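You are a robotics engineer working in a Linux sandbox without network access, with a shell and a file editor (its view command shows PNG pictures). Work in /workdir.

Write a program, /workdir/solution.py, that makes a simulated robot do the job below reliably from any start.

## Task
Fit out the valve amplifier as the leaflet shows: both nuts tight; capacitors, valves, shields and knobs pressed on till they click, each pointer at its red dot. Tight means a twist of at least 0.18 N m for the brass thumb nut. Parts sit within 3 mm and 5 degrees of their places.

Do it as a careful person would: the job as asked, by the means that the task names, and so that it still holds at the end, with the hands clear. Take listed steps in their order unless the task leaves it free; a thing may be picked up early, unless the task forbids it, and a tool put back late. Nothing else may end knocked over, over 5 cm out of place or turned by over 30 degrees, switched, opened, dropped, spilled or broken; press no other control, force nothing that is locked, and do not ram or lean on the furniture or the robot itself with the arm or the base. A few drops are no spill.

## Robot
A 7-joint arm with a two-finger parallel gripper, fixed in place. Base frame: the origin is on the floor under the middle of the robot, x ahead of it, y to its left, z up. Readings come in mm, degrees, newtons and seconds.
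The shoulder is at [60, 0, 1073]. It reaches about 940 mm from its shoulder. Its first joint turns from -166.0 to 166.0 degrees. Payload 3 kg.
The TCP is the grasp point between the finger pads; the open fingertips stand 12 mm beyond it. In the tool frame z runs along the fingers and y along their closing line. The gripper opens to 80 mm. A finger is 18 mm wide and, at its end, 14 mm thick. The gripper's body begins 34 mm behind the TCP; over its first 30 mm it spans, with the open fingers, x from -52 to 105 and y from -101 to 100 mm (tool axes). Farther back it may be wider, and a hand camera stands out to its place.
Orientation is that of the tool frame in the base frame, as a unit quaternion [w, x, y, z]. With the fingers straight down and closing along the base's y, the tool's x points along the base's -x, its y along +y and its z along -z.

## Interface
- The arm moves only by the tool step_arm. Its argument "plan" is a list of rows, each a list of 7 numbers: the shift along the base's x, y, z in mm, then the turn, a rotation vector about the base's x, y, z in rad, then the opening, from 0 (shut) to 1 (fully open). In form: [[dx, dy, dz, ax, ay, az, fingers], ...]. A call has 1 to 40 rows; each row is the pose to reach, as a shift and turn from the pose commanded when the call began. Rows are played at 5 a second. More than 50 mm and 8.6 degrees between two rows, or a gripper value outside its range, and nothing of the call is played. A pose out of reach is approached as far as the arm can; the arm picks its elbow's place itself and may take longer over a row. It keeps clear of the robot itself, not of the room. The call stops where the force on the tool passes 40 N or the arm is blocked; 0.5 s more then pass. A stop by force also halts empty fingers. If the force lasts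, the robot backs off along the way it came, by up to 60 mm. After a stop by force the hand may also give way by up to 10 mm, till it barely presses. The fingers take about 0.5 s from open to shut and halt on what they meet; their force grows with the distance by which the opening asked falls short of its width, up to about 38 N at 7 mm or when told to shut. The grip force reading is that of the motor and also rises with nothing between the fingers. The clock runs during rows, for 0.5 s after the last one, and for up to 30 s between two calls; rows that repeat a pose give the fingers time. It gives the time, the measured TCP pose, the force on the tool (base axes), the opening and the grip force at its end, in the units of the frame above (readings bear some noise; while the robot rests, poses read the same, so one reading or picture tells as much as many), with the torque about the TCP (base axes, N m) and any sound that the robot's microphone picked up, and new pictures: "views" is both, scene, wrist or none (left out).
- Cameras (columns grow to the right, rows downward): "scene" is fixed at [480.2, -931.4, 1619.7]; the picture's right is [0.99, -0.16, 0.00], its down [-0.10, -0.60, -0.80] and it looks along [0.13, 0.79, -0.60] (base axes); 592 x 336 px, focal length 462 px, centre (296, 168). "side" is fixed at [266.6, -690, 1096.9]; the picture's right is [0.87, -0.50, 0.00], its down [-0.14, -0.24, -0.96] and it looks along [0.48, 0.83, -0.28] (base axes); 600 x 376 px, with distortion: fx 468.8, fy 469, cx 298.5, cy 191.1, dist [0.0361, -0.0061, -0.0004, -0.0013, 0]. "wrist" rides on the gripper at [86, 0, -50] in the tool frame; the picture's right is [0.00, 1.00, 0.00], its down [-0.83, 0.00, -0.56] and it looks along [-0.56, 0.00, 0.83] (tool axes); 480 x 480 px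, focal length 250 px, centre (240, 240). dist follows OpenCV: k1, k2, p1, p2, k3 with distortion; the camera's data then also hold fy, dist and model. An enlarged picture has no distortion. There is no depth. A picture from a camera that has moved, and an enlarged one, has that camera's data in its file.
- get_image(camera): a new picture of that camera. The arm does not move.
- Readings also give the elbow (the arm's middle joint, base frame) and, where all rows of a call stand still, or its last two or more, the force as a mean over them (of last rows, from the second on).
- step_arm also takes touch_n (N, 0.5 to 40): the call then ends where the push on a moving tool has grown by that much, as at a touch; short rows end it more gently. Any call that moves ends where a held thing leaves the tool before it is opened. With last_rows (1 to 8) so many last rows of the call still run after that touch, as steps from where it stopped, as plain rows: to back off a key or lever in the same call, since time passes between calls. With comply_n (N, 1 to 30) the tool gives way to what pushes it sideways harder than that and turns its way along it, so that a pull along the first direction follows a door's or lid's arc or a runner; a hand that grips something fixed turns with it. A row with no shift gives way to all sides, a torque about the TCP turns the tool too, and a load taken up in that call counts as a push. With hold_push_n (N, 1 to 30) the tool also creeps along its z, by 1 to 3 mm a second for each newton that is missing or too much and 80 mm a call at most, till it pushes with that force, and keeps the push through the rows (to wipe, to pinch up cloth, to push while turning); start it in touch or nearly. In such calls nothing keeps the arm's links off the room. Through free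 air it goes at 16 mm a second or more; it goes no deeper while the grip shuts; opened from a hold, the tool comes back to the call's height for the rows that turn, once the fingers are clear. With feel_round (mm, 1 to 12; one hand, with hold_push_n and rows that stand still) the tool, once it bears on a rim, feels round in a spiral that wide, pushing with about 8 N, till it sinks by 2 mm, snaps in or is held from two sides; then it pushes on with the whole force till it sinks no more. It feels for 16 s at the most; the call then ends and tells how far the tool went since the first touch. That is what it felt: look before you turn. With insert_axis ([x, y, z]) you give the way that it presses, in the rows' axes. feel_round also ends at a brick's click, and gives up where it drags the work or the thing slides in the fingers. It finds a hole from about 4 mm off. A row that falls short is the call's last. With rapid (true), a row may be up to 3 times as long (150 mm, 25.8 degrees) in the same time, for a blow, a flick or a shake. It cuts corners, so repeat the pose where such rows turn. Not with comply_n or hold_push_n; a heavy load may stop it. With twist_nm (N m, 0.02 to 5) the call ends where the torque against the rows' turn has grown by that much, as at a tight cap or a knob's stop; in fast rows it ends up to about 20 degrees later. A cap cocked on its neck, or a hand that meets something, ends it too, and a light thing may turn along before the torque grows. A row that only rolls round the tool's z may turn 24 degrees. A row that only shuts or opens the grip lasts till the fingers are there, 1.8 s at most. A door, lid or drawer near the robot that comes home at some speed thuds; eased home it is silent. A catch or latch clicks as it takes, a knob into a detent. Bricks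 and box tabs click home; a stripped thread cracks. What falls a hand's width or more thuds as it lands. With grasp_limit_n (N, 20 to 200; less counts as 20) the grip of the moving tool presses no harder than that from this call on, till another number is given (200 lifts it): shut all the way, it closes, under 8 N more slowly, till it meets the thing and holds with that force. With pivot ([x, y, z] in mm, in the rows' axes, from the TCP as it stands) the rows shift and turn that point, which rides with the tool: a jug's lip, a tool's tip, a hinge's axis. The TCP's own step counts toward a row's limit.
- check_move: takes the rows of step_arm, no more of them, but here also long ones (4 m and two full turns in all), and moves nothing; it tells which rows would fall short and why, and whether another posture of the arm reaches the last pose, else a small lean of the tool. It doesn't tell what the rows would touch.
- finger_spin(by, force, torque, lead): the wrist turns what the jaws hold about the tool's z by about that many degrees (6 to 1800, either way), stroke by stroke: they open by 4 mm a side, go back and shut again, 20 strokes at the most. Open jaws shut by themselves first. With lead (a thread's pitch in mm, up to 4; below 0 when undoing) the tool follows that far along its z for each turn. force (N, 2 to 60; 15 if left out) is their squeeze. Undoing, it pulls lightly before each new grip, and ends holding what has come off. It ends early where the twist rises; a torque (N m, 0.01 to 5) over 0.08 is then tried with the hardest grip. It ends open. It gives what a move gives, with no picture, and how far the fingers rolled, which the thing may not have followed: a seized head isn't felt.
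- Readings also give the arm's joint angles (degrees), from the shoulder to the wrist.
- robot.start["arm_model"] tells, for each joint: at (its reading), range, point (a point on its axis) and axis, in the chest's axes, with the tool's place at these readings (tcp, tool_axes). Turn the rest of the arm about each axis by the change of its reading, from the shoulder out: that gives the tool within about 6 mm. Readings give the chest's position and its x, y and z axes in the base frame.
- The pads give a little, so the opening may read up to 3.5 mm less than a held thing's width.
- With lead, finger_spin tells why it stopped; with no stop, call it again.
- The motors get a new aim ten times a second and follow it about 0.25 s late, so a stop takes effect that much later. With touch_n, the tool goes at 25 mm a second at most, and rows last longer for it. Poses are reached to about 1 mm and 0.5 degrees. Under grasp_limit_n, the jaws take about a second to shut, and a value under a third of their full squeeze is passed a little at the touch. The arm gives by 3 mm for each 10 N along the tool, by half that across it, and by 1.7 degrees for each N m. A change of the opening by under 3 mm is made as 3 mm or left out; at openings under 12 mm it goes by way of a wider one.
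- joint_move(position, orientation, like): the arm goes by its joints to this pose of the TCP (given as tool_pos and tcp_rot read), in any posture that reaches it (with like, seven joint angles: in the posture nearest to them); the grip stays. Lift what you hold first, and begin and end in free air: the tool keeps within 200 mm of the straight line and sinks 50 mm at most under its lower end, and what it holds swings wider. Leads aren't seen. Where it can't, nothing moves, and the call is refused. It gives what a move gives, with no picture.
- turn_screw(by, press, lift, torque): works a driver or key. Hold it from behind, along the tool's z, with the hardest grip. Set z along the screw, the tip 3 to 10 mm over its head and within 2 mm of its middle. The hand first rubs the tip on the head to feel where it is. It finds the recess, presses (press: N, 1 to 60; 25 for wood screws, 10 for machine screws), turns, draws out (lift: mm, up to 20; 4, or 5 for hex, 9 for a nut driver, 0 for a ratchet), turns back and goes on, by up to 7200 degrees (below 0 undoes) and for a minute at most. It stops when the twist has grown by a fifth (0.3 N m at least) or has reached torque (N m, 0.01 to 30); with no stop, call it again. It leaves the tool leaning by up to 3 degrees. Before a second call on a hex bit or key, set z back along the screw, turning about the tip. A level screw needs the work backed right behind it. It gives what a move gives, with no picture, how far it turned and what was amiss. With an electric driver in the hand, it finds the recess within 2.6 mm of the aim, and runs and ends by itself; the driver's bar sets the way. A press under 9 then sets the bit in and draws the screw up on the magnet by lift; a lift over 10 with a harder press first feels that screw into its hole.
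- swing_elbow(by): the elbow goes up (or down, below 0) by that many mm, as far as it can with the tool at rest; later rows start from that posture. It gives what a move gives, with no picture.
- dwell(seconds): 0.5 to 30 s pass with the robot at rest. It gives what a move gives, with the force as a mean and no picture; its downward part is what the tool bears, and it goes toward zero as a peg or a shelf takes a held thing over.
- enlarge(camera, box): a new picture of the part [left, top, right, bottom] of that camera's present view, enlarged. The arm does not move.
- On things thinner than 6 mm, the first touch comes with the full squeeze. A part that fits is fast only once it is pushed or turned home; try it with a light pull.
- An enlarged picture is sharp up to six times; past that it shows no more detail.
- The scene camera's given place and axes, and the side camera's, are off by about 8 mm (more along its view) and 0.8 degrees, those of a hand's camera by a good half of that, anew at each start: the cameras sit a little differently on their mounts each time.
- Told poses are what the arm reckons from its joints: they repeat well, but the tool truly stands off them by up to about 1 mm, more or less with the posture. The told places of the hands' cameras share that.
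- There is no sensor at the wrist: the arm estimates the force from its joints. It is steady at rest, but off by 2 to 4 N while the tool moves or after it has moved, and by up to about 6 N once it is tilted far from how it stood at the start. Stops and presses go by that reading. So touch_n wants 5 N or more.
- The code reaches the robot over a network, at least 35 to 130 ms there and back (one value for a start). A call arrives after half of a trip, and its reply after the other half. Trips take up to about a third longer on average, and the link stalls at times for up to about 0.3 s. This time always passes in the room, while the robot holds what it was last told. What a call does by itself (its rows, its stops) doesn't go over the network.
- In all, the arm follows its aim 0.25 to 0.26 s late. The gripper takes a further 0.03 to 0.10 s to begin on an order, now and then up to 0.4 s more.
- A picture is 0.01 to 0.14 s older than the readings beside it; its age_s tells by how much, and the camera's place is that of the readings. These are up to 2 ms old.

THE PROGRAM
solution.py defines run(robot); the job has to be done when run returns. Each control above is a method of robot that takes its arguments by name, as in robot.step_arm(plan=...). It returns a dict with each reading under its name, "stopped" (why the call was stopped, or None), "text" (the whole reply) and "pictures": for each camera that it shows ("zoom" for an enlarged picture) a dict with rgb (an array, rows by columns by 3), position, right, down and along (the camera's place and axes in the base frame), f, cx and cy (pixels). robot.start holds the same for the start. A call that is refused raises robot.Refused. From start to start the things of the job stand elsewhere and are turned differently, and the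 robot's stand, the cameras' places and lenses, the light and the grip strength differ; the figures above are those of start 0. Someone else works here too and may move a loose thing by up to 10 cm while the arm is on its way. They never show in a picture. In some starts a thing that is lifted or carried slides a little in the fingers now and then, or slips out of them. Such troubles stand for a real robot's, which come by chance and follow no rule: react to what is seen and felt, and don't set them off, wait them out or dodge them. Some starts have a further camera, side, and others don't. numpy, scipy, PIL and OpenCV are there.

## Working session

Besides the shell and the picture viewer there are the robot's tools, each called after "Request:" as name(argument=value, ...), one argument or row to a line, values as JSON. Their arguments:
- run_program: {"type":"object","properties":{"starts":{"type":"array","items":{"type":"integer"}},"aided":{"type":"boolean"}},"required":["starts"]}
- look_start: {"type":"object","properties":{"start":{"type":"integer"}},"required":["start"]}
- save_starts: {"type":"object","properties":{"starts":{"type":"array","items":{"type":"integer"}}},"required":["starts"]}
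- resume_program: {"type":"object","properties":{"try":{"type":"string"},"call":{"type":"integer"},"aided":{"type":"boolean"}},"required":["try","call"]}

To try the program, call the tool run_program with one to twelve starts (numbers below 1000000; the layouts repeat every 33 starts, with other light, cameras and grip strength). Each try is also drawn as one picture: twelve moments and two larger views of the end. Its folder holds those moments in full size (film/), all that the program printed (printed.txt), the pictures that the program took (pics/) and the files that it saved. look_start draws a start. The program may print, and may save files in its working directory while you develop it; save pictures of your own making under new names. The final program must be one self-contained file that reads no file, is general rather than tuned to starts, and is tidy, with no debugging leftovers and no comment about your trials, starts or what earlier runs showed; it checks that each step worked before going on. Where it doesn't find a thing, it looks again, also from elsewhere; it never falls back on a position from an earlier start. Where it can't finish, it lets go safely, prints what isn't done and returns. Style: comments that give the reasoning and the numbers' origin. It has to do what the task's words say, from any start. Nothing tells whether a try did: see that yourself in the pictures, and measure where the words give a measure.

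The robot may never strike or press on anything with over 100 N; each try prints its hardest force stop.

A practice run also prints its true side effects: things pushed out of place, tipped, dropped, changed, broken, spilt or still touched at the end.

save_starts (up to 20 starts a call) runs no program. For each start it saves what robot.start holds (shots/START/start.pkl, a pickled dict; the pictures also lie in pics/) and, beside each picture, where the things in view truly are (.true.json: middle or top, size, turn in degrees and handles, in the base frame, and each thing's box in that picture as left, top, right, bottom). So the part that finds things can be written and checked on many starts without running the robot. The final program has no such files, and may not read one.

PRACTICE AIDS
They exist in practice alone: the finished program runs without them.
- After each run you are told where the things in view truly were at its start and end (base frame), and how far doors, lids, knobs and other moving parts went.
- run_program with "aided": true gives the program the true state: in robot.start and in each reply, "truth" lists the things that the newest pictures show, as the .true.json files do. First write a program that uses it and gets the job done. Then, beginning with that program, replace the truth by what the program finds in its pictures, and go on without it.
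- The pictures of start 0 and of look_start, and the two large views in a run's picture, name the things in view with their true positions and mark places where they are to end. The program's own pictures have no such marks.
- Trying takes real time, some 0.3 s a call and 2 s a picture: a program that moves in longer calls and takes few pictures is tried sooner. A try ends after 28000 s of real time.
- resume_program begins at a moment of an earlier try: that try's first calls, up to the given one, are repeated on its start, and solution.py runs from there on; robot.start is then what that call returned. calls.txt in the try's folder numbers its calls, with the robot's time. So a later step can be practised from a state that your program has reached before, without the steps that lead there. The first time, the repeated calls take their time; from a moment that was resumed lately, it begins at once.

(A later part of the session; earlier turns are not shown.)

View /workdir/tmp/m.png

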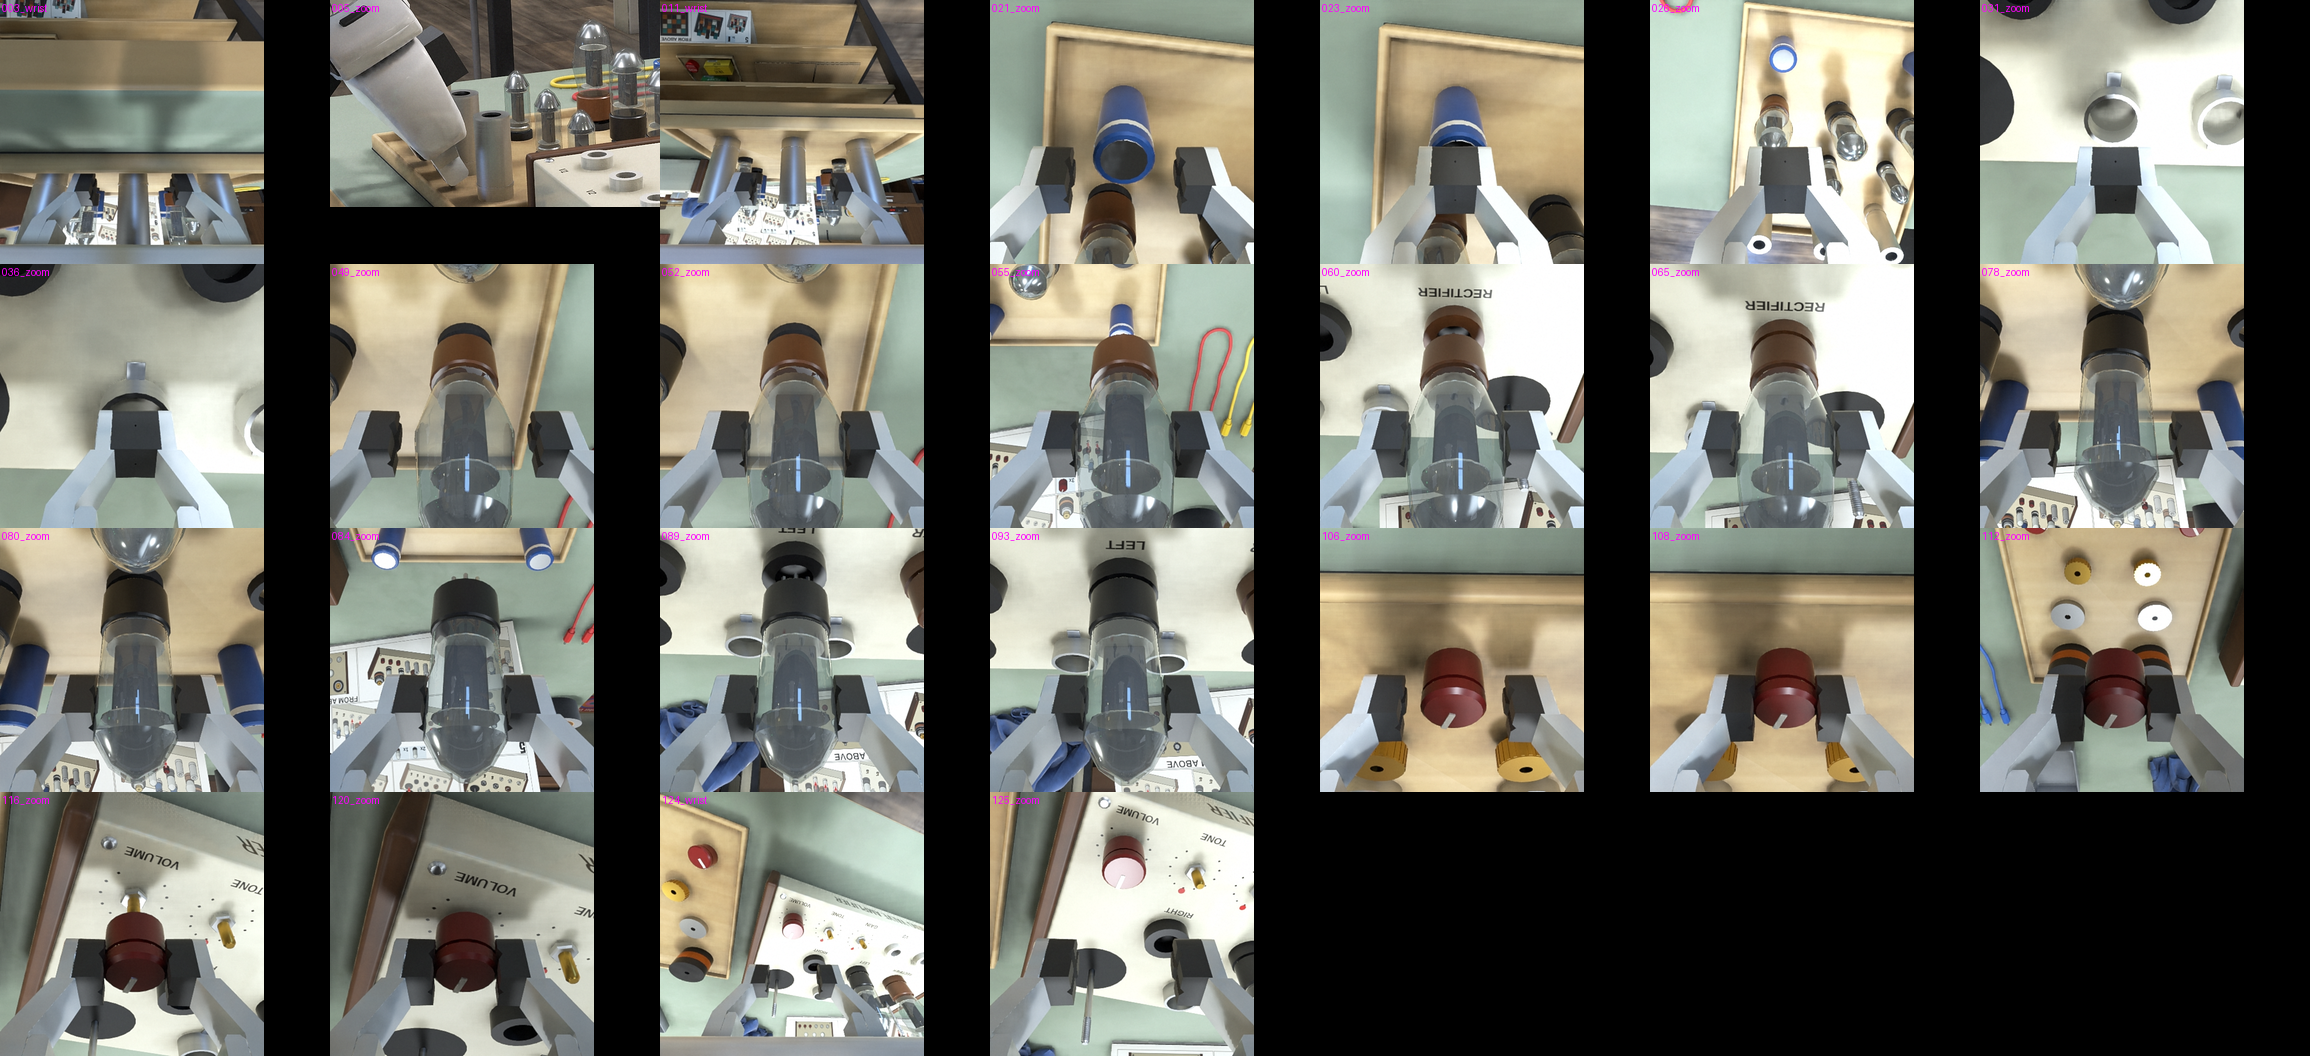

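```bash
cd /workdir; ls; cat lib0.py; cat vis0.py; cat mont.py; cat pr.sh; ls runs; ls shots/0 shots/0/pics
```

```text
lib0.py
mont.py
pics
pr.sh
runs
shots
solution.py
start0
tmp
vis0.py
import numpy as np, math
from scipy.spatial.transform import Rotation as Rot
from PIL import Image
DOWN=np.diag([-1.,1,-1])
def Rz(d): return Rot.from_euler('z',d,degrees=True).as_matrix()
def Ry(d): return Rot.from_euler('y',d,degrees=True).as_matrix()
def Rx(d): return Rot.from_euler('x',d,degrees=True).as_matrix()
def q2R(q): return Rot.from_quat([q[1],q[2],q[3],q[0]]).as_matrix()
class Arm:
    def __init__(s,robot):
        s.r=robot; s.last=robot.start
        s.p=np.array(robot.start['tool_pos'],float); s.R=q2R(robot.start['tcp_rot']); s.g=robot.start['finger_gap']/80
    def go(s,p=None,R=None,g=None,step=40,hold=1,**kw):
        p=s.p if p is None else np.array(p,float); R=s.R if R is None else R
        if g is not None: s.g=g
        d=p-s.p; rv=Rot.from_matrix(R@s.R.T).as_rotvec()
        n=max(1,math.ceil(np.linalg.norm(d)/step),math.ceil(np.degrees(np.linalg.norm(rv))/8))
        rows=[[*(d*k/n),*(rv*k/n),s.g] for k in range(1,n+1)]
        rows+= [rows[-1]]*hold
        r=s.r.step_arm(plan=[[float(x) for x in w] for w in rows],**kw); s.last=r
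        if r['stopped']:
            s.p=np.array(r['tool_pos'],float); s.R=q2R(r['tcp_rot'])
        else: s.p=p; s.R=R
        return r
def save(pic,name): Image.fromarray(np.asarray(pic['rgb']).astype(np.uint8)).save(name)
def proj(pic,P):
    d=np.array(P,float)-pic['position']; z=d@pic['along']
    return np.array([pic['cx']+pic['f']*(d@pic['right'])/z,pic['cy']+pic['f']*(d@pic['down'])/z])
class Arm2:
    def __init__(s,robot):
        s.r=robot; s.last=robot.start; s.g=robot.start['finger_gap']/80; s.yaw=0; s.upd(robot.start)
    def upd(s,r):
        s.last=r; s.p=np.array(r['tool_pos'],float); s.R=q2R(r['tcp_rot'])
        M=s.R@DOWN.T; y=np.degrees(np.arctan2(M[1,0]-M[0,1],M[0,0]+M[1,1]))
        s.yaw=y if -135<y else y+360
        return r
    def go(s,p=None,yaw=None,tilt=0,g=None,step=40,hold=1,**kw):
        p=s.p if p is None else np.array(p,float); yaw=s.yaw if yaw is None else yaw
        if g is not None: s.g=g
        d=p-s.p
        lean0=Rot.from_matrix(Rz(-s.yaw)@s.R@DOWN.T).as_rotvec(); lean1=np.radians([0,tilt,0])
        n=max(1,math.ceil(np.linalg.norm(d)/step),math.ceil((abs(yaw-s.yaw)+np.degrees(np.linalg.norm(lean1-lean0)))/8))
        rows=[]
        for k in range(1,n+1):
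            t=k/n; R=Rz(s.yaw+t*(yaw-s.yaw))@Rot.from_rotvec(lean0+t*(lean1-lean0)).as_matrix()@DOWN
            rows.append([*(d*t),*Rot.from_matrix(R@s.R.T).as_rotvec(),s.g])
        rows+=[rows[-1]]*hold
        return s.upd(s.r.step_arm(plan=[[float(x) for x in w] for w in rows],**kw))
    def rel(s,rows,**kw):
        return s.upd(s.r.step_arm(plan=[[float(x) for x in w]+[0.]*(6-len(w))+[s.g] for w in rows],**kw))
OFF=np.array([1.25,-0.43,0])
CH=np.array([696.05,119.11,792.05])+Rz(-1.41)@[2.1,4.12,0]
def Wc(x,y,z=0): return CH+Rz(-1.41)@np.array([x,y,z])-OFF
def say(tag,r):
    t=[l for l in r['text'].split('\n') if not any(l.startswith(k) for k in('clock','tool_pos','tcp_rot','wrist_force','ft_torque','finger_gap','gripper_force','joint','elbow','chest'))]
    print(tag,r['clock'],r['tool_pos'],'F',r['wrist_force'],'T',r['ft_torque'],'gap',r['finger_gap'],r['gripper_force'],r['stopped'],t)
    return r
def pick(a,P,d,yaw=0,hi=930,**kw):
    P=np.array(P)-OFF
    a.go([a.p[0],a.p[1],max(a.p[2],hi)])
    a.go([P[0],P[1],hi],yaw,g=min(1,(d+16)/80))
    a.go(P+[0,0,40],yaw); a.go(P+[0,0,15],yaw,step=10)
    say('down',a.go(P,yaw,step=5,touch_n=8))
    a.g=0; say('grip',a.rel([[0,0,0]]*2,**kw))
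    say('lift',a.rel([[0,0,5],[0,0,15],[0,0,40],[0,0,70]]))
    a.go([P[0],P[1],hi],yaw)
def held(robot): robot.enlarge(camera='wrist',box=[120,180,360,420])
import numpy as np, cv2, pickle
from scipy.spatial.transform import Rotation as Rot
from scipy.optimize import least_squares
from scipy import ndimage as ndi
exec(open('/workdir/lib0.py').read())
MOUNT_P=np.array([86.,0,-50])
_a=np.array([-0.562,0,0.8271]);_a/=np.linalg.norm(_a)
MOUNT_R=np.array([[0,1,0],np.cross(_a,[0,1,0]),_a]).T   # columns right, down, along in tool
def camR(pic):
    M=np.array([pic['right'],pic['down'],pic['along']],float).T
    u,_,v=np.linalg.svd(M); return u@v
class View:
    def __init__(s,pic,cal=np.zeros(6),fs=1.0):
        s.pic=pic; s.rgb=np.asarray(pic['rgb']); s.f0,s.cx,s.cy=pic['f'],pic['cx'],pic['cy']
        s.R0=camR(pic); s.p0=np.array(pic['position'],float); s.set(cal,fs)
    def set(s,cal,fs=1.0):
        s.R=s.R0@Rot.from_rotvec(cal[3:6]).as_matrix(); s.p=s.p0+s.R0@cal[:3]; s.f=s.f0*fs
    def proj(s,P):
        d=(np.asarray(P,float)-s.p)@s.R
        return np.stack([s.cx+s.f*d[...,0]/d[...,2]-.5,s.cy+s.f*d[...,1]/d[...,2]-.5],-1)
    def back(s,uv,z):
        uv=np.asarray(uv,float)
        d=np.stack([(uv[...,0]+.5-s.cx)/s.f,(uv[...,1]+.5-s.cy)/s.f,np.ones(uv.shape[:-1])],-1)@s.R.T
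        return s.p+d*((z-s.p[2])/d[...,2])[...,None]
    def sample(s,P,img=None):
        uv=s.proj(P).astype(np.float32)
        return cv2.remap(s.rgb if img is None else img,uv[...,0],uv[...,1],cv2.INTER_LINEAR)
def ortho(v,C,yaw,xr,yr,res,z=0):
    X,Y=np.meshgrid(np.arange(xr[0],xr[1],res),np.arange(yr[0],yr[1],res),indexing='ij')
    P=np.stack([X,Y,0*X+z],-1)@Rz(yaw).T+C
    return v.sample(P)
def ticks(ys=(-126,-79,-32),x0=-64.,r=15.6):
    return np.array([[x0+r*np.cos(a),y+r*np.sin(a),0] for y in ys for a in np.radians([27*k for k in range(-5,6) if k])])
def find_dots(v,C,yaw,M,win=3.0):
    res=0.1; out=[]
    g=np.arange(-win-1.5,win+1.5,res); X,Y=np.meshgrid(g,g,indexing='ij')
    gray=v.rgb.astype(np.float32).mean(2)
    for i,m in enumerate(M):
        P=(np.stack([X,Y,0*X],-1)+m)@Rz(yaw).T+C
        uv=v.proj(P)
        if uv.min()<1 or uv.max()>478: continue
        I=v.sample(P,gray); bg=np.median(I)
        D=ndi.gaussian_filter(I,10)-ndi.gaussian_filter(I,4); D[np.hypot(X,Y)>win]=0
        k=np.unravel_index(D.argmax(),D.shape); rr=np.hypot(X-X[k],Y-Y[k])
        ring=I[(rr>1.4)&(rr<1.9)]
        if ring.std()>0.05*ring.mean() or I[k]>0.8*ring.mean(): continue
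        w=np.clip(ring.mean()-I-0.2*(ring.mean()-I[k]),0,None)*(rr<1.4)
        c=(P*w[...,None]).sum((0,1))/w.sum()
        out.append((i,v.proj(c)))
    return out
def ring_edges(v,c,r,w,n=72,arc=None,res=0.1):
    th=np.linspace(0,2*np.pi,n,endpoint=False); rr=np.arange(r-w,r+w+1e-6,res)
    P=np.array(c)+np.stack([np.cos(th)[:,None]*rr,np.sin(th)[:,None]*rr,np.zeros((n,len(rr)))],-1)
    uv=v.proj(P); ok=(uv.min((1,2))>1)&(uv.max((1,2))<478)
    I=v.sample(P,v.rgb.astype(np.float32))
    G=np.linalg.norm(ndi.gaussian_filter1d(I,1.5,axis=1,order=1,mode='nearest'),axis=2)
    k=G.argmax(1); ok&=(k>1)&(k<len(rr)-2)&(G.max(1)>2)
    i=np.arange(n)[ok];k=k[ok]
    d=0.5*(G[i,k-1]-G[i,k+1])/(G[i,k-1]-2*G[i,k]+G[i,k+1])
    R=rr[k]+d*res
    return v.proj(np.array(c)+np.stack([np.cos(th[i])*R,np.sin(th[i])*R,0*R],-1))
def fit_ring(V,c,r,ws=(2.5,1.5,1.0,0.7)):
    x=np.r_[c,r].astype(float)
    for w in ws:
        ob=[(v,ring_edges(v,x[:3],x[3],w)) for v in V]; ob=[(v,u) for v,u in ob if len(u)>10]
        f=lambda y: np.concatenate([np.linalg.norm((v.back(u,y[2])-y[:3])[:,:2],axis=1)-y[3] for v,u in ob])
        s=least_squares(f,x,loss='cauchy',f_scale=0.25); x=s.x
    return x,np.median(abs(s.fun)),len(ob)
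import sys
from PIL import Image, ImageDraw
def mont(files,out,cols=3,scale=1,label=True):
    ims=[Image.open(f).convert('RGB') for f in files]
    ims=[i.resize((int(i.width*scale),int(i.height*scale)),Image.LANCZOS) for i in ims]
    w=max(i.width for i in ims);h=max(i.height for i in ims)
    W=Image.new('RGB',(w*min(cols,len(ims)),h*((len(ims)+cols-1)//cols)))
    for k,i in enumerate(ims):
        if label: ImageDraw.Draw(i).text((2,2),files[k].split('/')[-1][:-4],fill=(255,0,255))
        W.paste(i,(w*(k%cols),h*(k//cols)))
    W.save(out)
if __name__=='__main__':
    mont(sys.argv[3:],'/workdir/tmp/m.png',int(sys.argv[1]),float(sys.argv[2]))
sed -e "s/'mean force: [^']*',\? \?//" -e 's/stopped in row \([0-9]*\): the force on the tool changed.*/TOUCH/' -e "s/'size': [^]]*\], //" -e "s/, 'box.*//" runs/$1/printed.txt | cut -c1-330
003_start0
004_start0
005_start0
006_start0
007_start0
008_start0
009_start0
010_start0
011_start0
012_start0
shots/0:
pics
start.pkl

shots/0/pics:
000_scene.json
000_scene.png
000_scene.true.json
000_side.json
000_side.png
000_side.true.json
000_wrist.json
000_wrist.png
000_wrist.true.json
```

View /workdir/start0/pics/000_scene.png

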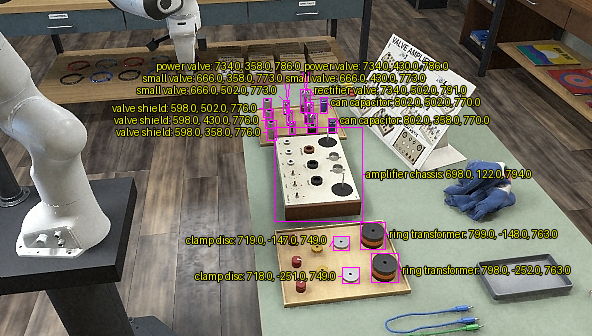

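View /workdir/start0/pics/000_wrist.png

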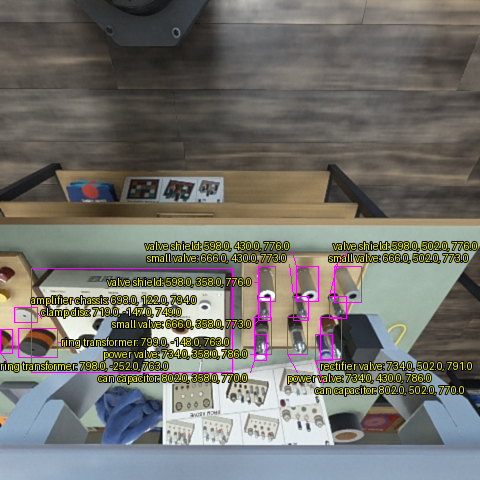

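```bash
cd /workdir; python3 - <<'E'
import pickle
d=pickle.load(open('runs/007_start0/cal.pkl','rb'))
print(type(d), len(d))
for x in (d.items() if isinstance(d,dict) else d):
    print([ (type(y).__name__ if not isinstance(y,str) else y) for y in x] if not isinstance(x,dict) else x.keys())
s=pickle.load(open('shots/0/start.pkl','rb'))
print(s.keys()); print(s['arm_model']); print({k:v for k,v in s['pictures']['wrist'].items() if k!='rgb'})
E
ls runs/007_start0/pics | head -100; cat shots/0/pics/000_scene.true.json | head -50
```

```text
<class 'list'> 80
dict_keys(['tag', 'p', 'q', 'j', 'pic', 'kind'])
dict_keys(['tag', 'p', 'q', 'j', 'pic', 'kind'])
dict_keys(['tag', 'p', 'q', 'j', 'pic', 'kind'])
dict_keys(['tag', 'p', 'q', 'j', 'pic', 'kind'])
dict_keys(['tag', 'p', 'q', 'j', 'pic', 'kind'])
dict_keys(['tag', 'p', 'q', 'j', 'pic', 'kind'])
dict_keys(['tag', 'p', 'q', 'j', 'pic', 'kind'])
dict_keys(['tag', 'p', 'q', 'j', 'pic', 'kind'])
dict_keys(['tag', 'p', 'q', 'j', 'pic', 'kind'])
dict_keys(['tag', 'p', 'q', 'j', 'pic', 'kind'])
dict_keys(['tag', 'p', 'q', 'j', 'pic', 'kind'])
dict_keys(['tag', 'p', 'q', 'j', 'pic', 'kind'])
dict_keys(['tag', 'p', 'q', 'j', 'pic', 'kind'])
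dict_keys(['tag', 'p', 'q', 'j', 'pic', 'kind'])
dict_keys(['tag', 'p', 'q', 'j', 'pic', 'kind'])
dict_keys(['tag', 'p', 'q', 'j', 'pic', 'kind'])
dict_keys(['tag', 'p', 'q', 'j', 'pic', 'kind'])
dict_keys(['tag', 'p', 'q', 'j', 'pic', 'kind'])
dict_keys(['tag', 'p', 'q', 'j', 'pic', 'kind'])
dict_keys(['tag', 'p', 'q', 'j', 'pic', 'kind'])
dict_keys(['tag', 'p', 'q', 'j', 'pic', 'kind'])
dict_keys(['tag', 'p', 'q', 'j', 'pic', 'kind'])
dict_keys(['tag', 'p', 'q', 'j', 'pic', 'kind'])
dict_keys(['tag', 'p', 'q', 'j', 'pic', 'kind'])
dict_keys(['tag', 'p', 'q', 'j', 'pic', 'kind'])
dict_keys(['tag', 'p', 'q', 'j', 'pic', 'kind'])
dict_keys(['tag', 'p', 'q', 'j', 'pic', 'kind'])
dict_keys(['tag', 'p', 'q', 'j', 'pic', 'kind'])
dict_keys(['tag', 'p', 'q', 'j', 'pic', 'kind'])
dict_keys(['tag', 'p', 'q', 'j', 'pic', 'kind'])
dict_keys(['tag', 'p', 'q', 'j', 'pic', 'kind'])
dict_keys(['tag', 'p', 'q', 'j', 'pic', 'kind'])
dict_keys(['tag', 'p', 'q', 'j', 'pic', 'kind'])
dict_keys(['tag', 'p', 'q', 'j', 'pic', 'kind'])
dict_keys(['tag', 'p', 'q', 'j', 'pic', 'kind'])
dict_keys(['tag', 'p', 'q', 'j', 'pic', 'kind'])
dict_keys(['tag', 'p', 'q', 'j', 'pic', 'kind'])
dict_keys(['tag', 'p', 'q', 'j', 'pic', 'kind'])
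dict_keys(['tag', 'p', 'q', 'j', 'pic', 'kind'])
dict_keys(['tag', 'p', 'q', 'j', 'pic', 'kind'])
dict_keys(['tag', 'p', 'q', 'j', 'pic', 'kind'])
dict_keys(['tag', 'p', 'q', 'j', 'pic', 'kind'])
dict_keys(['tag', 'p', 'q', 'j', 'pic', 'kind'])
dict_keys(['tag', 'p', 'q', 'j', 'pic', 'kind'])
dict_keys(['tag', 'p', 'q', 'j', 'pic', 'kind'])
dict_keys(['tag', 'p', 'q', 'j', 'pic', 'kind'])
dict_keys(['tag', 'p', 'q', 'j', 'pic', 'kind'])
dict_keys(['tag', 'p', 'q', 'j', 'pic', 'kind'])
dict_keys(['tag', 'p', 'q', 'j', 'pic', 'kind'])
dict_keys(['tag', 'p', 'q', 'j', 'pic', 'kind'])
dict_keys(['tag', 'p', 'q', 'j', 'pic', 'kind'])
dict_keys(['tag', 'p', 'q', 'j', 'pic', 'kind'])
dict_keys(['tag', 'p', 'q', 'j', 'pic', 'kind'])
dict_keys(['tag', 'p', 'q', 'j', 'pic', 'kind'])
dict_keys(['tag', 'p', 'q', 'j', 'pic', 'kind'])
dict_keys(['tag', 'p', 'q', 'j', 'pic', 'kind'])
dict_keys(['tag', 'p', 'q', 'j', 'pic', 'kind'])
dict_keys(['tag', 'p', 'q', 'j', 'pic', 'kind'])
dict_keys(['tag', 'p', 'q', 'j', 'pic', 'kind'])
dict_keys(['tag', 'p', 'q', 'j', 'pic', 'kind'])
dict_keys(['tag', 'p', 'q', 'j', 'pic', 'kind'])
dict_keys(['tag', 'p', 'q', 'j', 'pic', 'kind'])
dict_keys(['tag', 'p', 'q', 'j', 'pic', 'kind'])
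dict_keys(['tag', 'p', 'q', 'j', 'pic', 'kind'])
dict_keys(['tag', 'p', 'q', 'j', 'pic', 'kind'])
dict_keys(['tag', 'p', 'q', 'j', 'pic', 'kind'])
dict_keys(['tag', 'p', 'q', 'j', 'pic', 'kind'])
dict_keys(['tag', 'p', 'q', 'j', 'pic', 'kind'])
dict_keys(['tag', 'p', 'q', 'j', 'pic', 'kind'])
dict_keys(['tag', 'p', 'q', 'j', 'pic', 'kind'])
dict_keys(['tag', 'p', 'q', 'j', 'pic', 'kind'])
dict_keys(['tag', 'p', 'q', 'j', 'pic', 'kind'])
dict_keys(['tag', 'p', 'q', 'j', 'pic', 'kind'])
dict_keys(['tag', 'p', 'q', 'j', 'pic', 'kind'])
dict_keys(['tag', 'p', 'q', 'j', 'pic', 'kind'])
dict_keys(['tag', 'p', 'q', 'j', 'pic', 'kind'])
dict_keys(['tag', 'p', 'q', 'j', 'pic', 'kind'])
dict_keys(['tag', 'p', 'q', 'j', 'pic', 'kind'])
dict_keys(['tag', 'p', 'q', 'j', 'pic', 'kind'])
dict_keys(['tag', 'p', 'q', 'j', 'pic', 'kind'])
dict_keys(['stopped', 'text', 'clock', 'tool_pos', 'tcp_rot', 'wrist_force', 'ft_torque', 'finger_gap', 'gripper_force', 'joint angles', 'elbow', 'chest position', 'chest axes', 'pictures', 'arm_model'])
{'at': [44.83, -16.52, 0.34, 140.84, 0.05, 55.72, 44.95], 'range': [[-164.0, 164.0], [-99.0, 99.0], [-164.0, 164.0], [6.0, 174.0], [-164.0, 164.0], [-33.0, 179.0], [-209.0, 119.0]], 'point': [[60.0, 0.0, 0.0], [60.0, 0.0, 0.0], [-3.7, -63.4, 302.9], [52.0, -7.3, 326.4], [308.6, 250.4, 178.1], [308.6, 250.4, 178.1], [370.8, 312.7, 71.0]], 'axis': [[0.0, 0.0, 1.0], [-0.705, 0.7092, 0.0], [-0.2017, -0.2005, 0.9587], [-0.709, 0.7052, -0.0017], [0.5831, 0.585, -0.5637], [-0.7087, 0.7055, -0.001], [0.0003, -0.0011, -1.0]], 'slides': [False, False, False, False, False, False, False], 'tcp': [370.8, 312.6, -29.0], 'tool_axes': [[-1.0, -0.003, -0.0003], [-0.003, 1.0, -0.0011], [0.0003, -0.0011, -1.0]]}
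{'position': array([ 286.2,  312.2, 1094.2]), 'right': array([-1.3e-03,  1.0e+00, -6.0e-04]), 'down': array([0.8274, 0.0014, 0.5617]), 'along': array([ 5.617e-01,  3.000e-04, -8.274e-01]), 'f': 250.1, 'cx': 240.0, 'cy': 240.0, 'age_s': 0.131}
000_scene.json
000_scene.png
000_side.json
000_side.png
000_wrist.json
000_wrist.png
006_wrist.json
006_wrist.png
007_zoom.json
007_zoom.png
008_zoom.json
008_zoom.png
009_zoom.json
009_zoom.png
010_zoom.json
010_zoom.png
015_wrist.json
015_wrist.png
016_zoom.json
016_zoom.png
017_zoom.json
017_zoom.png
018_zoom.json
018_zoom.png
019_zoom.json
019_zoom.png
024_wrist.json
024_wrist.png
025_zoom.json
025_zoom.png
026_zoom.json
026_zoom.png
027_zoom.json
027_zoom.png
028_zoom.json
028_zoom.png
033_wrist.json
033_wrist.png
034_zoom.json
034_zoom.png
035_zoom.json
035_zoom.png
036_zoom.json
036_zoom.png
037_zoom.json
037_zoom.png
042_wrist.json
042_wrist.png
043_zoom.json
043_zoom.png
044_zoom.json
044_zoom.png
045_zoom.json
045_zoom.png
046_zoom.json
046_zoom.png
051_wrist.json
051_wrist.png
052_zoom.json
052_zoom.png
053_zoom.json
053_zoom.png
054_zoom.json
054_zoom.png
055_zoom.json
055_zoom.png
060_wrist.json
060_wrist.png
061_zoom.json
061_zoom.png
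062_zoom.json
062_zoom.png
063_zoom.json
063_zoom.png
064_zoom.json
064_zoom.png
069_wrist.json
069_wrist.png
070_zoom.json
070_zoom.png
071_zoom.json
071_zoom.png
072_zoom.json
072_zoom.png
073_zoom.json
073_zoom.png
079_wrist.json
079_wrist.png
080_zoom.json
080_zoom.png
081_zoom.json
081_zoom.png
083_zoom.json
083_zoom.png
084_zoom.json
084_zoom.png
088_wrist.json
088_wrist.png
090_zoom.json
090_zoom.png
{"time_s": 0.0, "things": [{"name": "amplifier chassis", "centre": [698.0, 122.0, 794.0], "size": [344.0, 204.0, 109.0], "yaw": -92.0, "tilt": 0, "foot_top_z": [740.0, 849.0], "box": [274, 127, 362, 221]}, {"name": "ring transformer", "centre": [799.0, -148.0, 763.0], "size": [58.0, 58.0, 36.0], "yaw": -91.0, "tilt": 0, "foot_top_z": [745.0, 781.0], "box": [360, 222, 385, 249]}, {"name": "clamp disc", "centre": [719.0, -147.0, 749.0], "size": [40.0, 40.0, 8.0], "yaw": -91.0, "tilt": 0, "foot_top_z": [745.0, 753.0], "box": [333, 236, 349, 250]}, {"name": "ring transformer", "centre": [798.0, -252.0, 763.0], "size": [58.0, 58.0, 36.0], "yaw": -91.0, "tilt": 0, "foot_top_z": [745.0, 781.0], "box": [371, 253, 398, 282]}, {"name": "clamp disc", "centre": [718.0, -251.0, 749.0], "size": [40.0, 40.0, 8.0], "yaw": -91.0, "tilt": 0, "foot_top_z": [745.0, 753.0], "box": [342, 267, 359, 283]}, {"name": "small valve", "centre": [666.0, 502.0, 773.0], "size": [21.0, 21.0, 57.0], "yaw": -90.0, "tilt": 0, "foot_top_z": [745.0, 802.0], "box": [283, 100, 289, 113]}, {"name": "valve shield", "centre": [598.0, 502.0, 776.0], "size": [26.0, 26.0, 62.0], "yaw": -90.0, "tilt": 0, "foot_top_z": [745.0, 807.0], "box": [263, 98, 271, 117]}, {"name": "small valve", "centre": [666.0, 430.0, 773.0], "size": [21.0, 21.0, 57.0], "yaw": -90.0, "tilt": 0, "foot_top_z": [745.0, 802.0], "box": [286, 110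, 292, 124]}, {"name": "valve shield", "centre": [598.0, 430.0, 776.0], "size": [26.0, 26.0, 62.0], "yaw": -90.0, "tilt": 0, "foot_top_z": [745.0, 807.0], "box": [265, 109, 273, 128]}, {"name": "small valve", "centre": [666.0, 358.0, 773.0], "size": [21.0, 21.0, 57.0], "yaw": -90.0, "tilt": 0, "foot_top_z": [745.0, 802.0], "box": [289, 121, 295, 134]}, {"name": "valve shield", "centre": [598.0, 358.0, 776.0], "size": [26.0, 26.0, 62.0], "yaw": -90.0, "tilt": 0, "foot_top_z": [745.0, 807.0], "box": [267, 120, 276, 140]}, {"name": "rectifier valve", "centre": [734.0, 502.0, 791.0], "size": [37.0, 37.0, 93.0], "yaw": -90.0, "tilt": 0, "foot_top_z": [745.0, 838.0], "box": [300, 89, 310, 112]}, {"name": "power valve", "centre": [734.0, 430.0, 786.0], "size": [31.0, 31.0, 83.0], "yaw": -90.0, "tilt": 0, "foot_top_z": [745.0, 828.0], "box": [304, 102, 313, 123]}, {"name": "power valve", "centre": [734.0, 358.0, 786.0], "size": [31.0, 31.0, 83.0], "yaw": -90.0, "tilt": 0, "foot_top_z": [745.0, 828.0], "box": [307, 113, 317, 133]}, {"name": "can capacitor", "centre": [802.0, 502.0, 770.0], "size": [25.0, 25.0, 50.0], "yaw": -90.0, "tilt": 0, "foot_top_z": [745.0, 795.0], "box": [320, 97, 327, 113]}, {"name": "can capacitor", "centre": [802.0, 358.0, 770.0], "size": [25.0, 25.0, 50.0], "yaw": -90.0, "tilt": 0, "foot_top_z": [745.0, 795.0], "box": [328, 118, 336, 132]}]}
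```

```bash
cd /workdir; python3 - <<'E'
import pickle
d=pickle.load(open('runs/007_start0/cal.pkl','rb'))
for i,x in enumerate(d):
    if x['kind']=='full': print(i,x['tag'],x['p'],x['q'])
E
python3 mont.py 4 0.8 $(ls runs/007_start0/pics/*_wrist.png | tail -n +2 | head -16)
```

```text
0 c [709.0, 121.9, 940.3] [0.0, -0.002, 1.0, 0.0]
5 c [701.4, 111.5, 939.8] [-0.001, 0.574, 0.819, -0.002]
10 c [722.0, 121.7, 1010.5] [-0.001, 0.001, 1.0, -0.003]
15 c [663.1, 122.9, 919.7] [0.003, 0.001, 1.0, -0.003]
20 c [703.6, 132.0, 940.5] [0.0, -0.5, 0.866, 0.005]
25 c [692.7, 131.6, 939.7] [0.0, 0.866, -0.5, -0.001]
30 c [686.9, 121.9, 939.5] [0.0, 1.0, -0.003, 0.001]
35 c [697.9, 38.9, 920.2] [-0.094, 0.701, -0.701, -0.091]
40 t [711.4, -199.5, 900.6] [0.004, -0.001, 1.0, 0.003]
45 t [687.7, -166.9, 879.9] [0.0, 0.573, 0.82, 0.001]
50 t [700.0, -235.3, 880.1] [0.0, -0.707, 0.708, 0.001]
55 t [616.4, -200.0, 849.7] [0.174, -0.001, 0.985, 0.001]
60 r [677.5, 430.0, 949.8] [0.001, 0.003, 1.0, 0.002]
65 r [659.2, 501.3, 950.4] [0.0, 0.499, 0.867, 0.001]
70 r [700.0, 368.0, 919.5] [-0.003, -0.706, 0.709, 0.001]
75 r [525.7, 367.0, 900.7] [0.212, -0.17, 0.962, 0.038]
```

View /workdir/tmp/m.png

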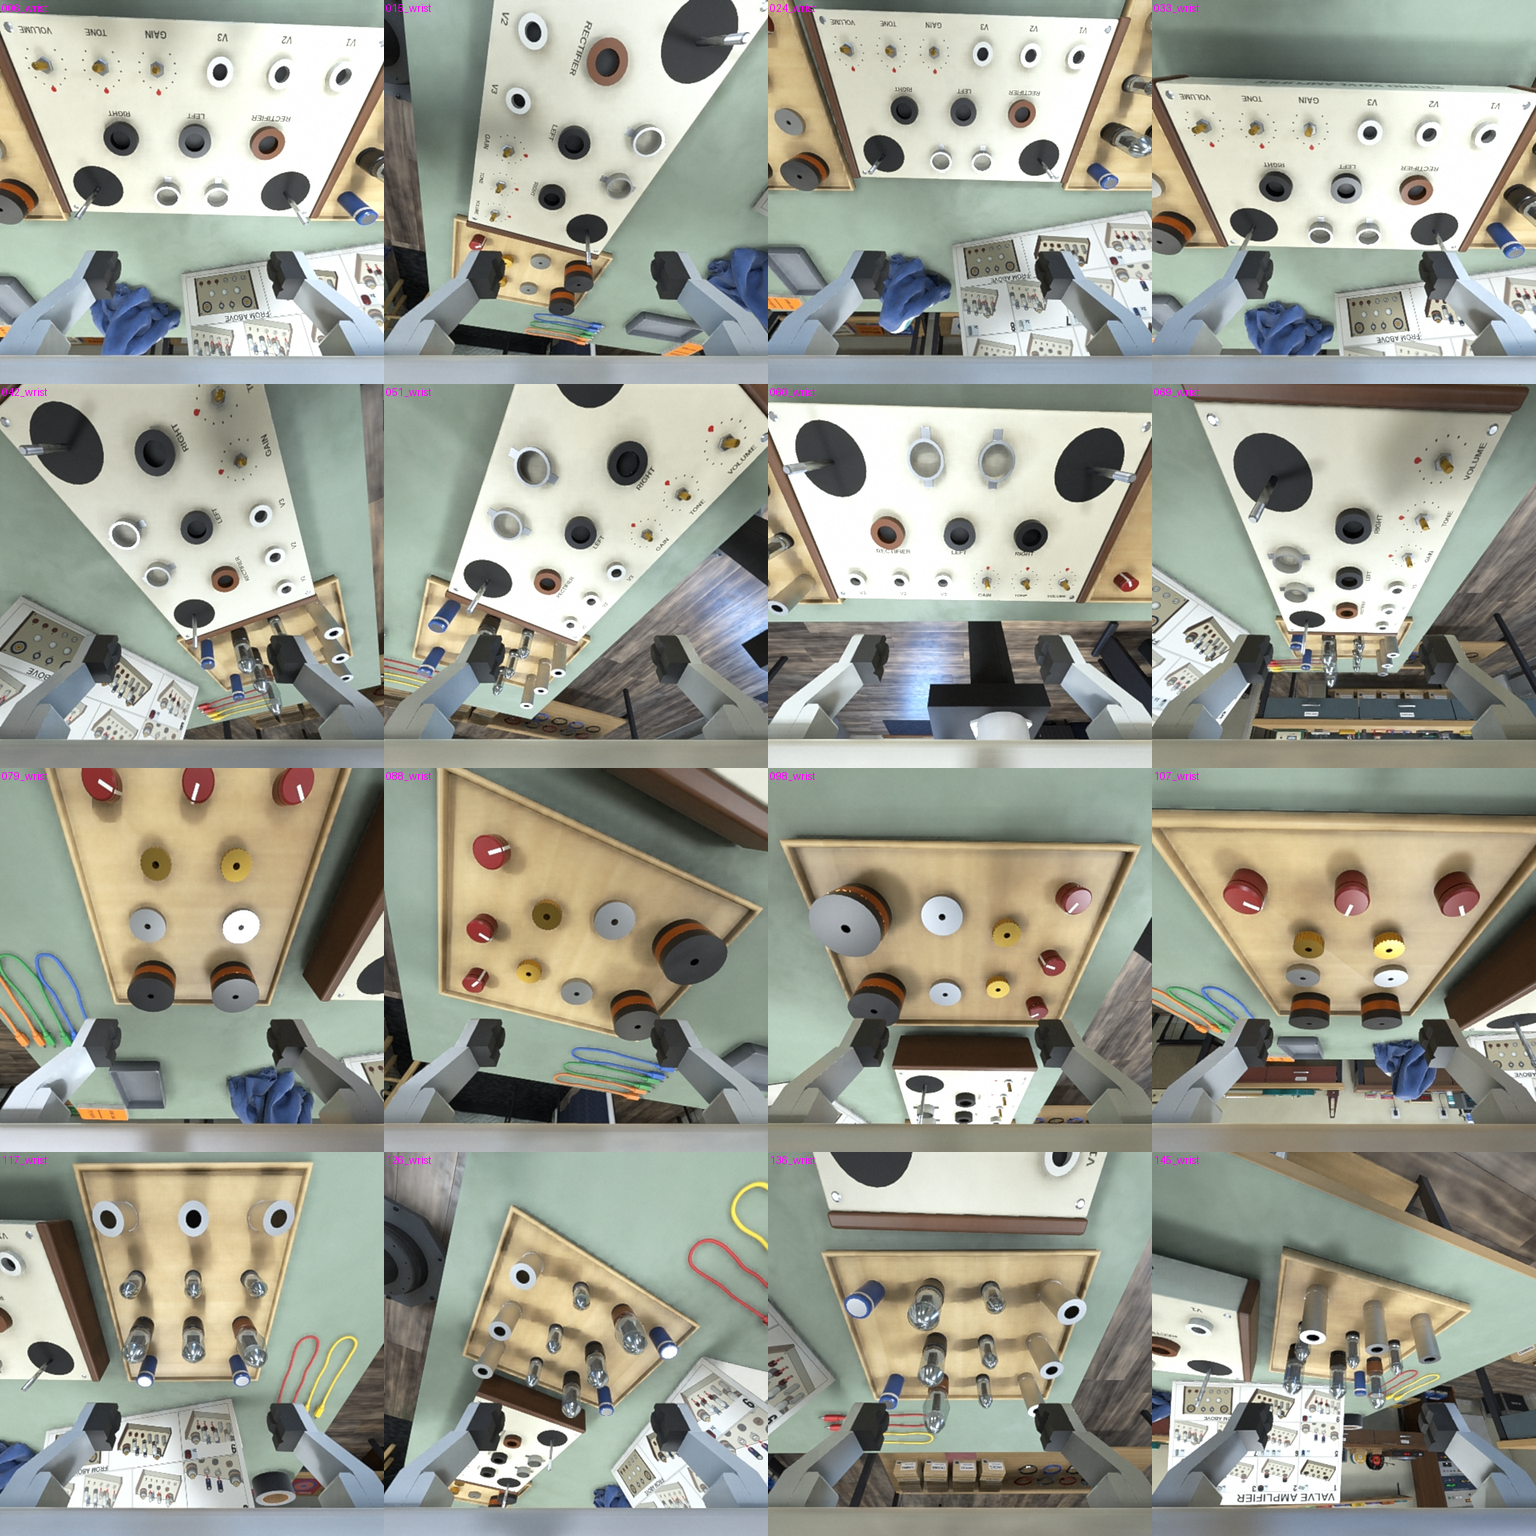

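```bash
cd /workdir; python3 mont.py 4 0.8 $(ls runs/007_start0/pics/*_zoom.png | tail -n 16); cp tmp/m.png tmp/m1.png; for r in 008 009 010 011 012; do echo $r; ls runs/${r}_start0/pics/*zoom.png | wc -l; done; python3 mont.py 5 0.64 $(ls runs/009_start0/pics/*_zoom.png runs/010_start0/pics/*_zoom.png runs/011_start0/pics/*_zoom.png| head -20)
```

```text
008
17
009
21
010
0
011
4
012
22ls: cannot access 'runs/010_start0/pics/*zoom.png': No such file or directory
ls: cannot access 'runs/010_start0/pics/*_zoom.png': No such file or directory
```

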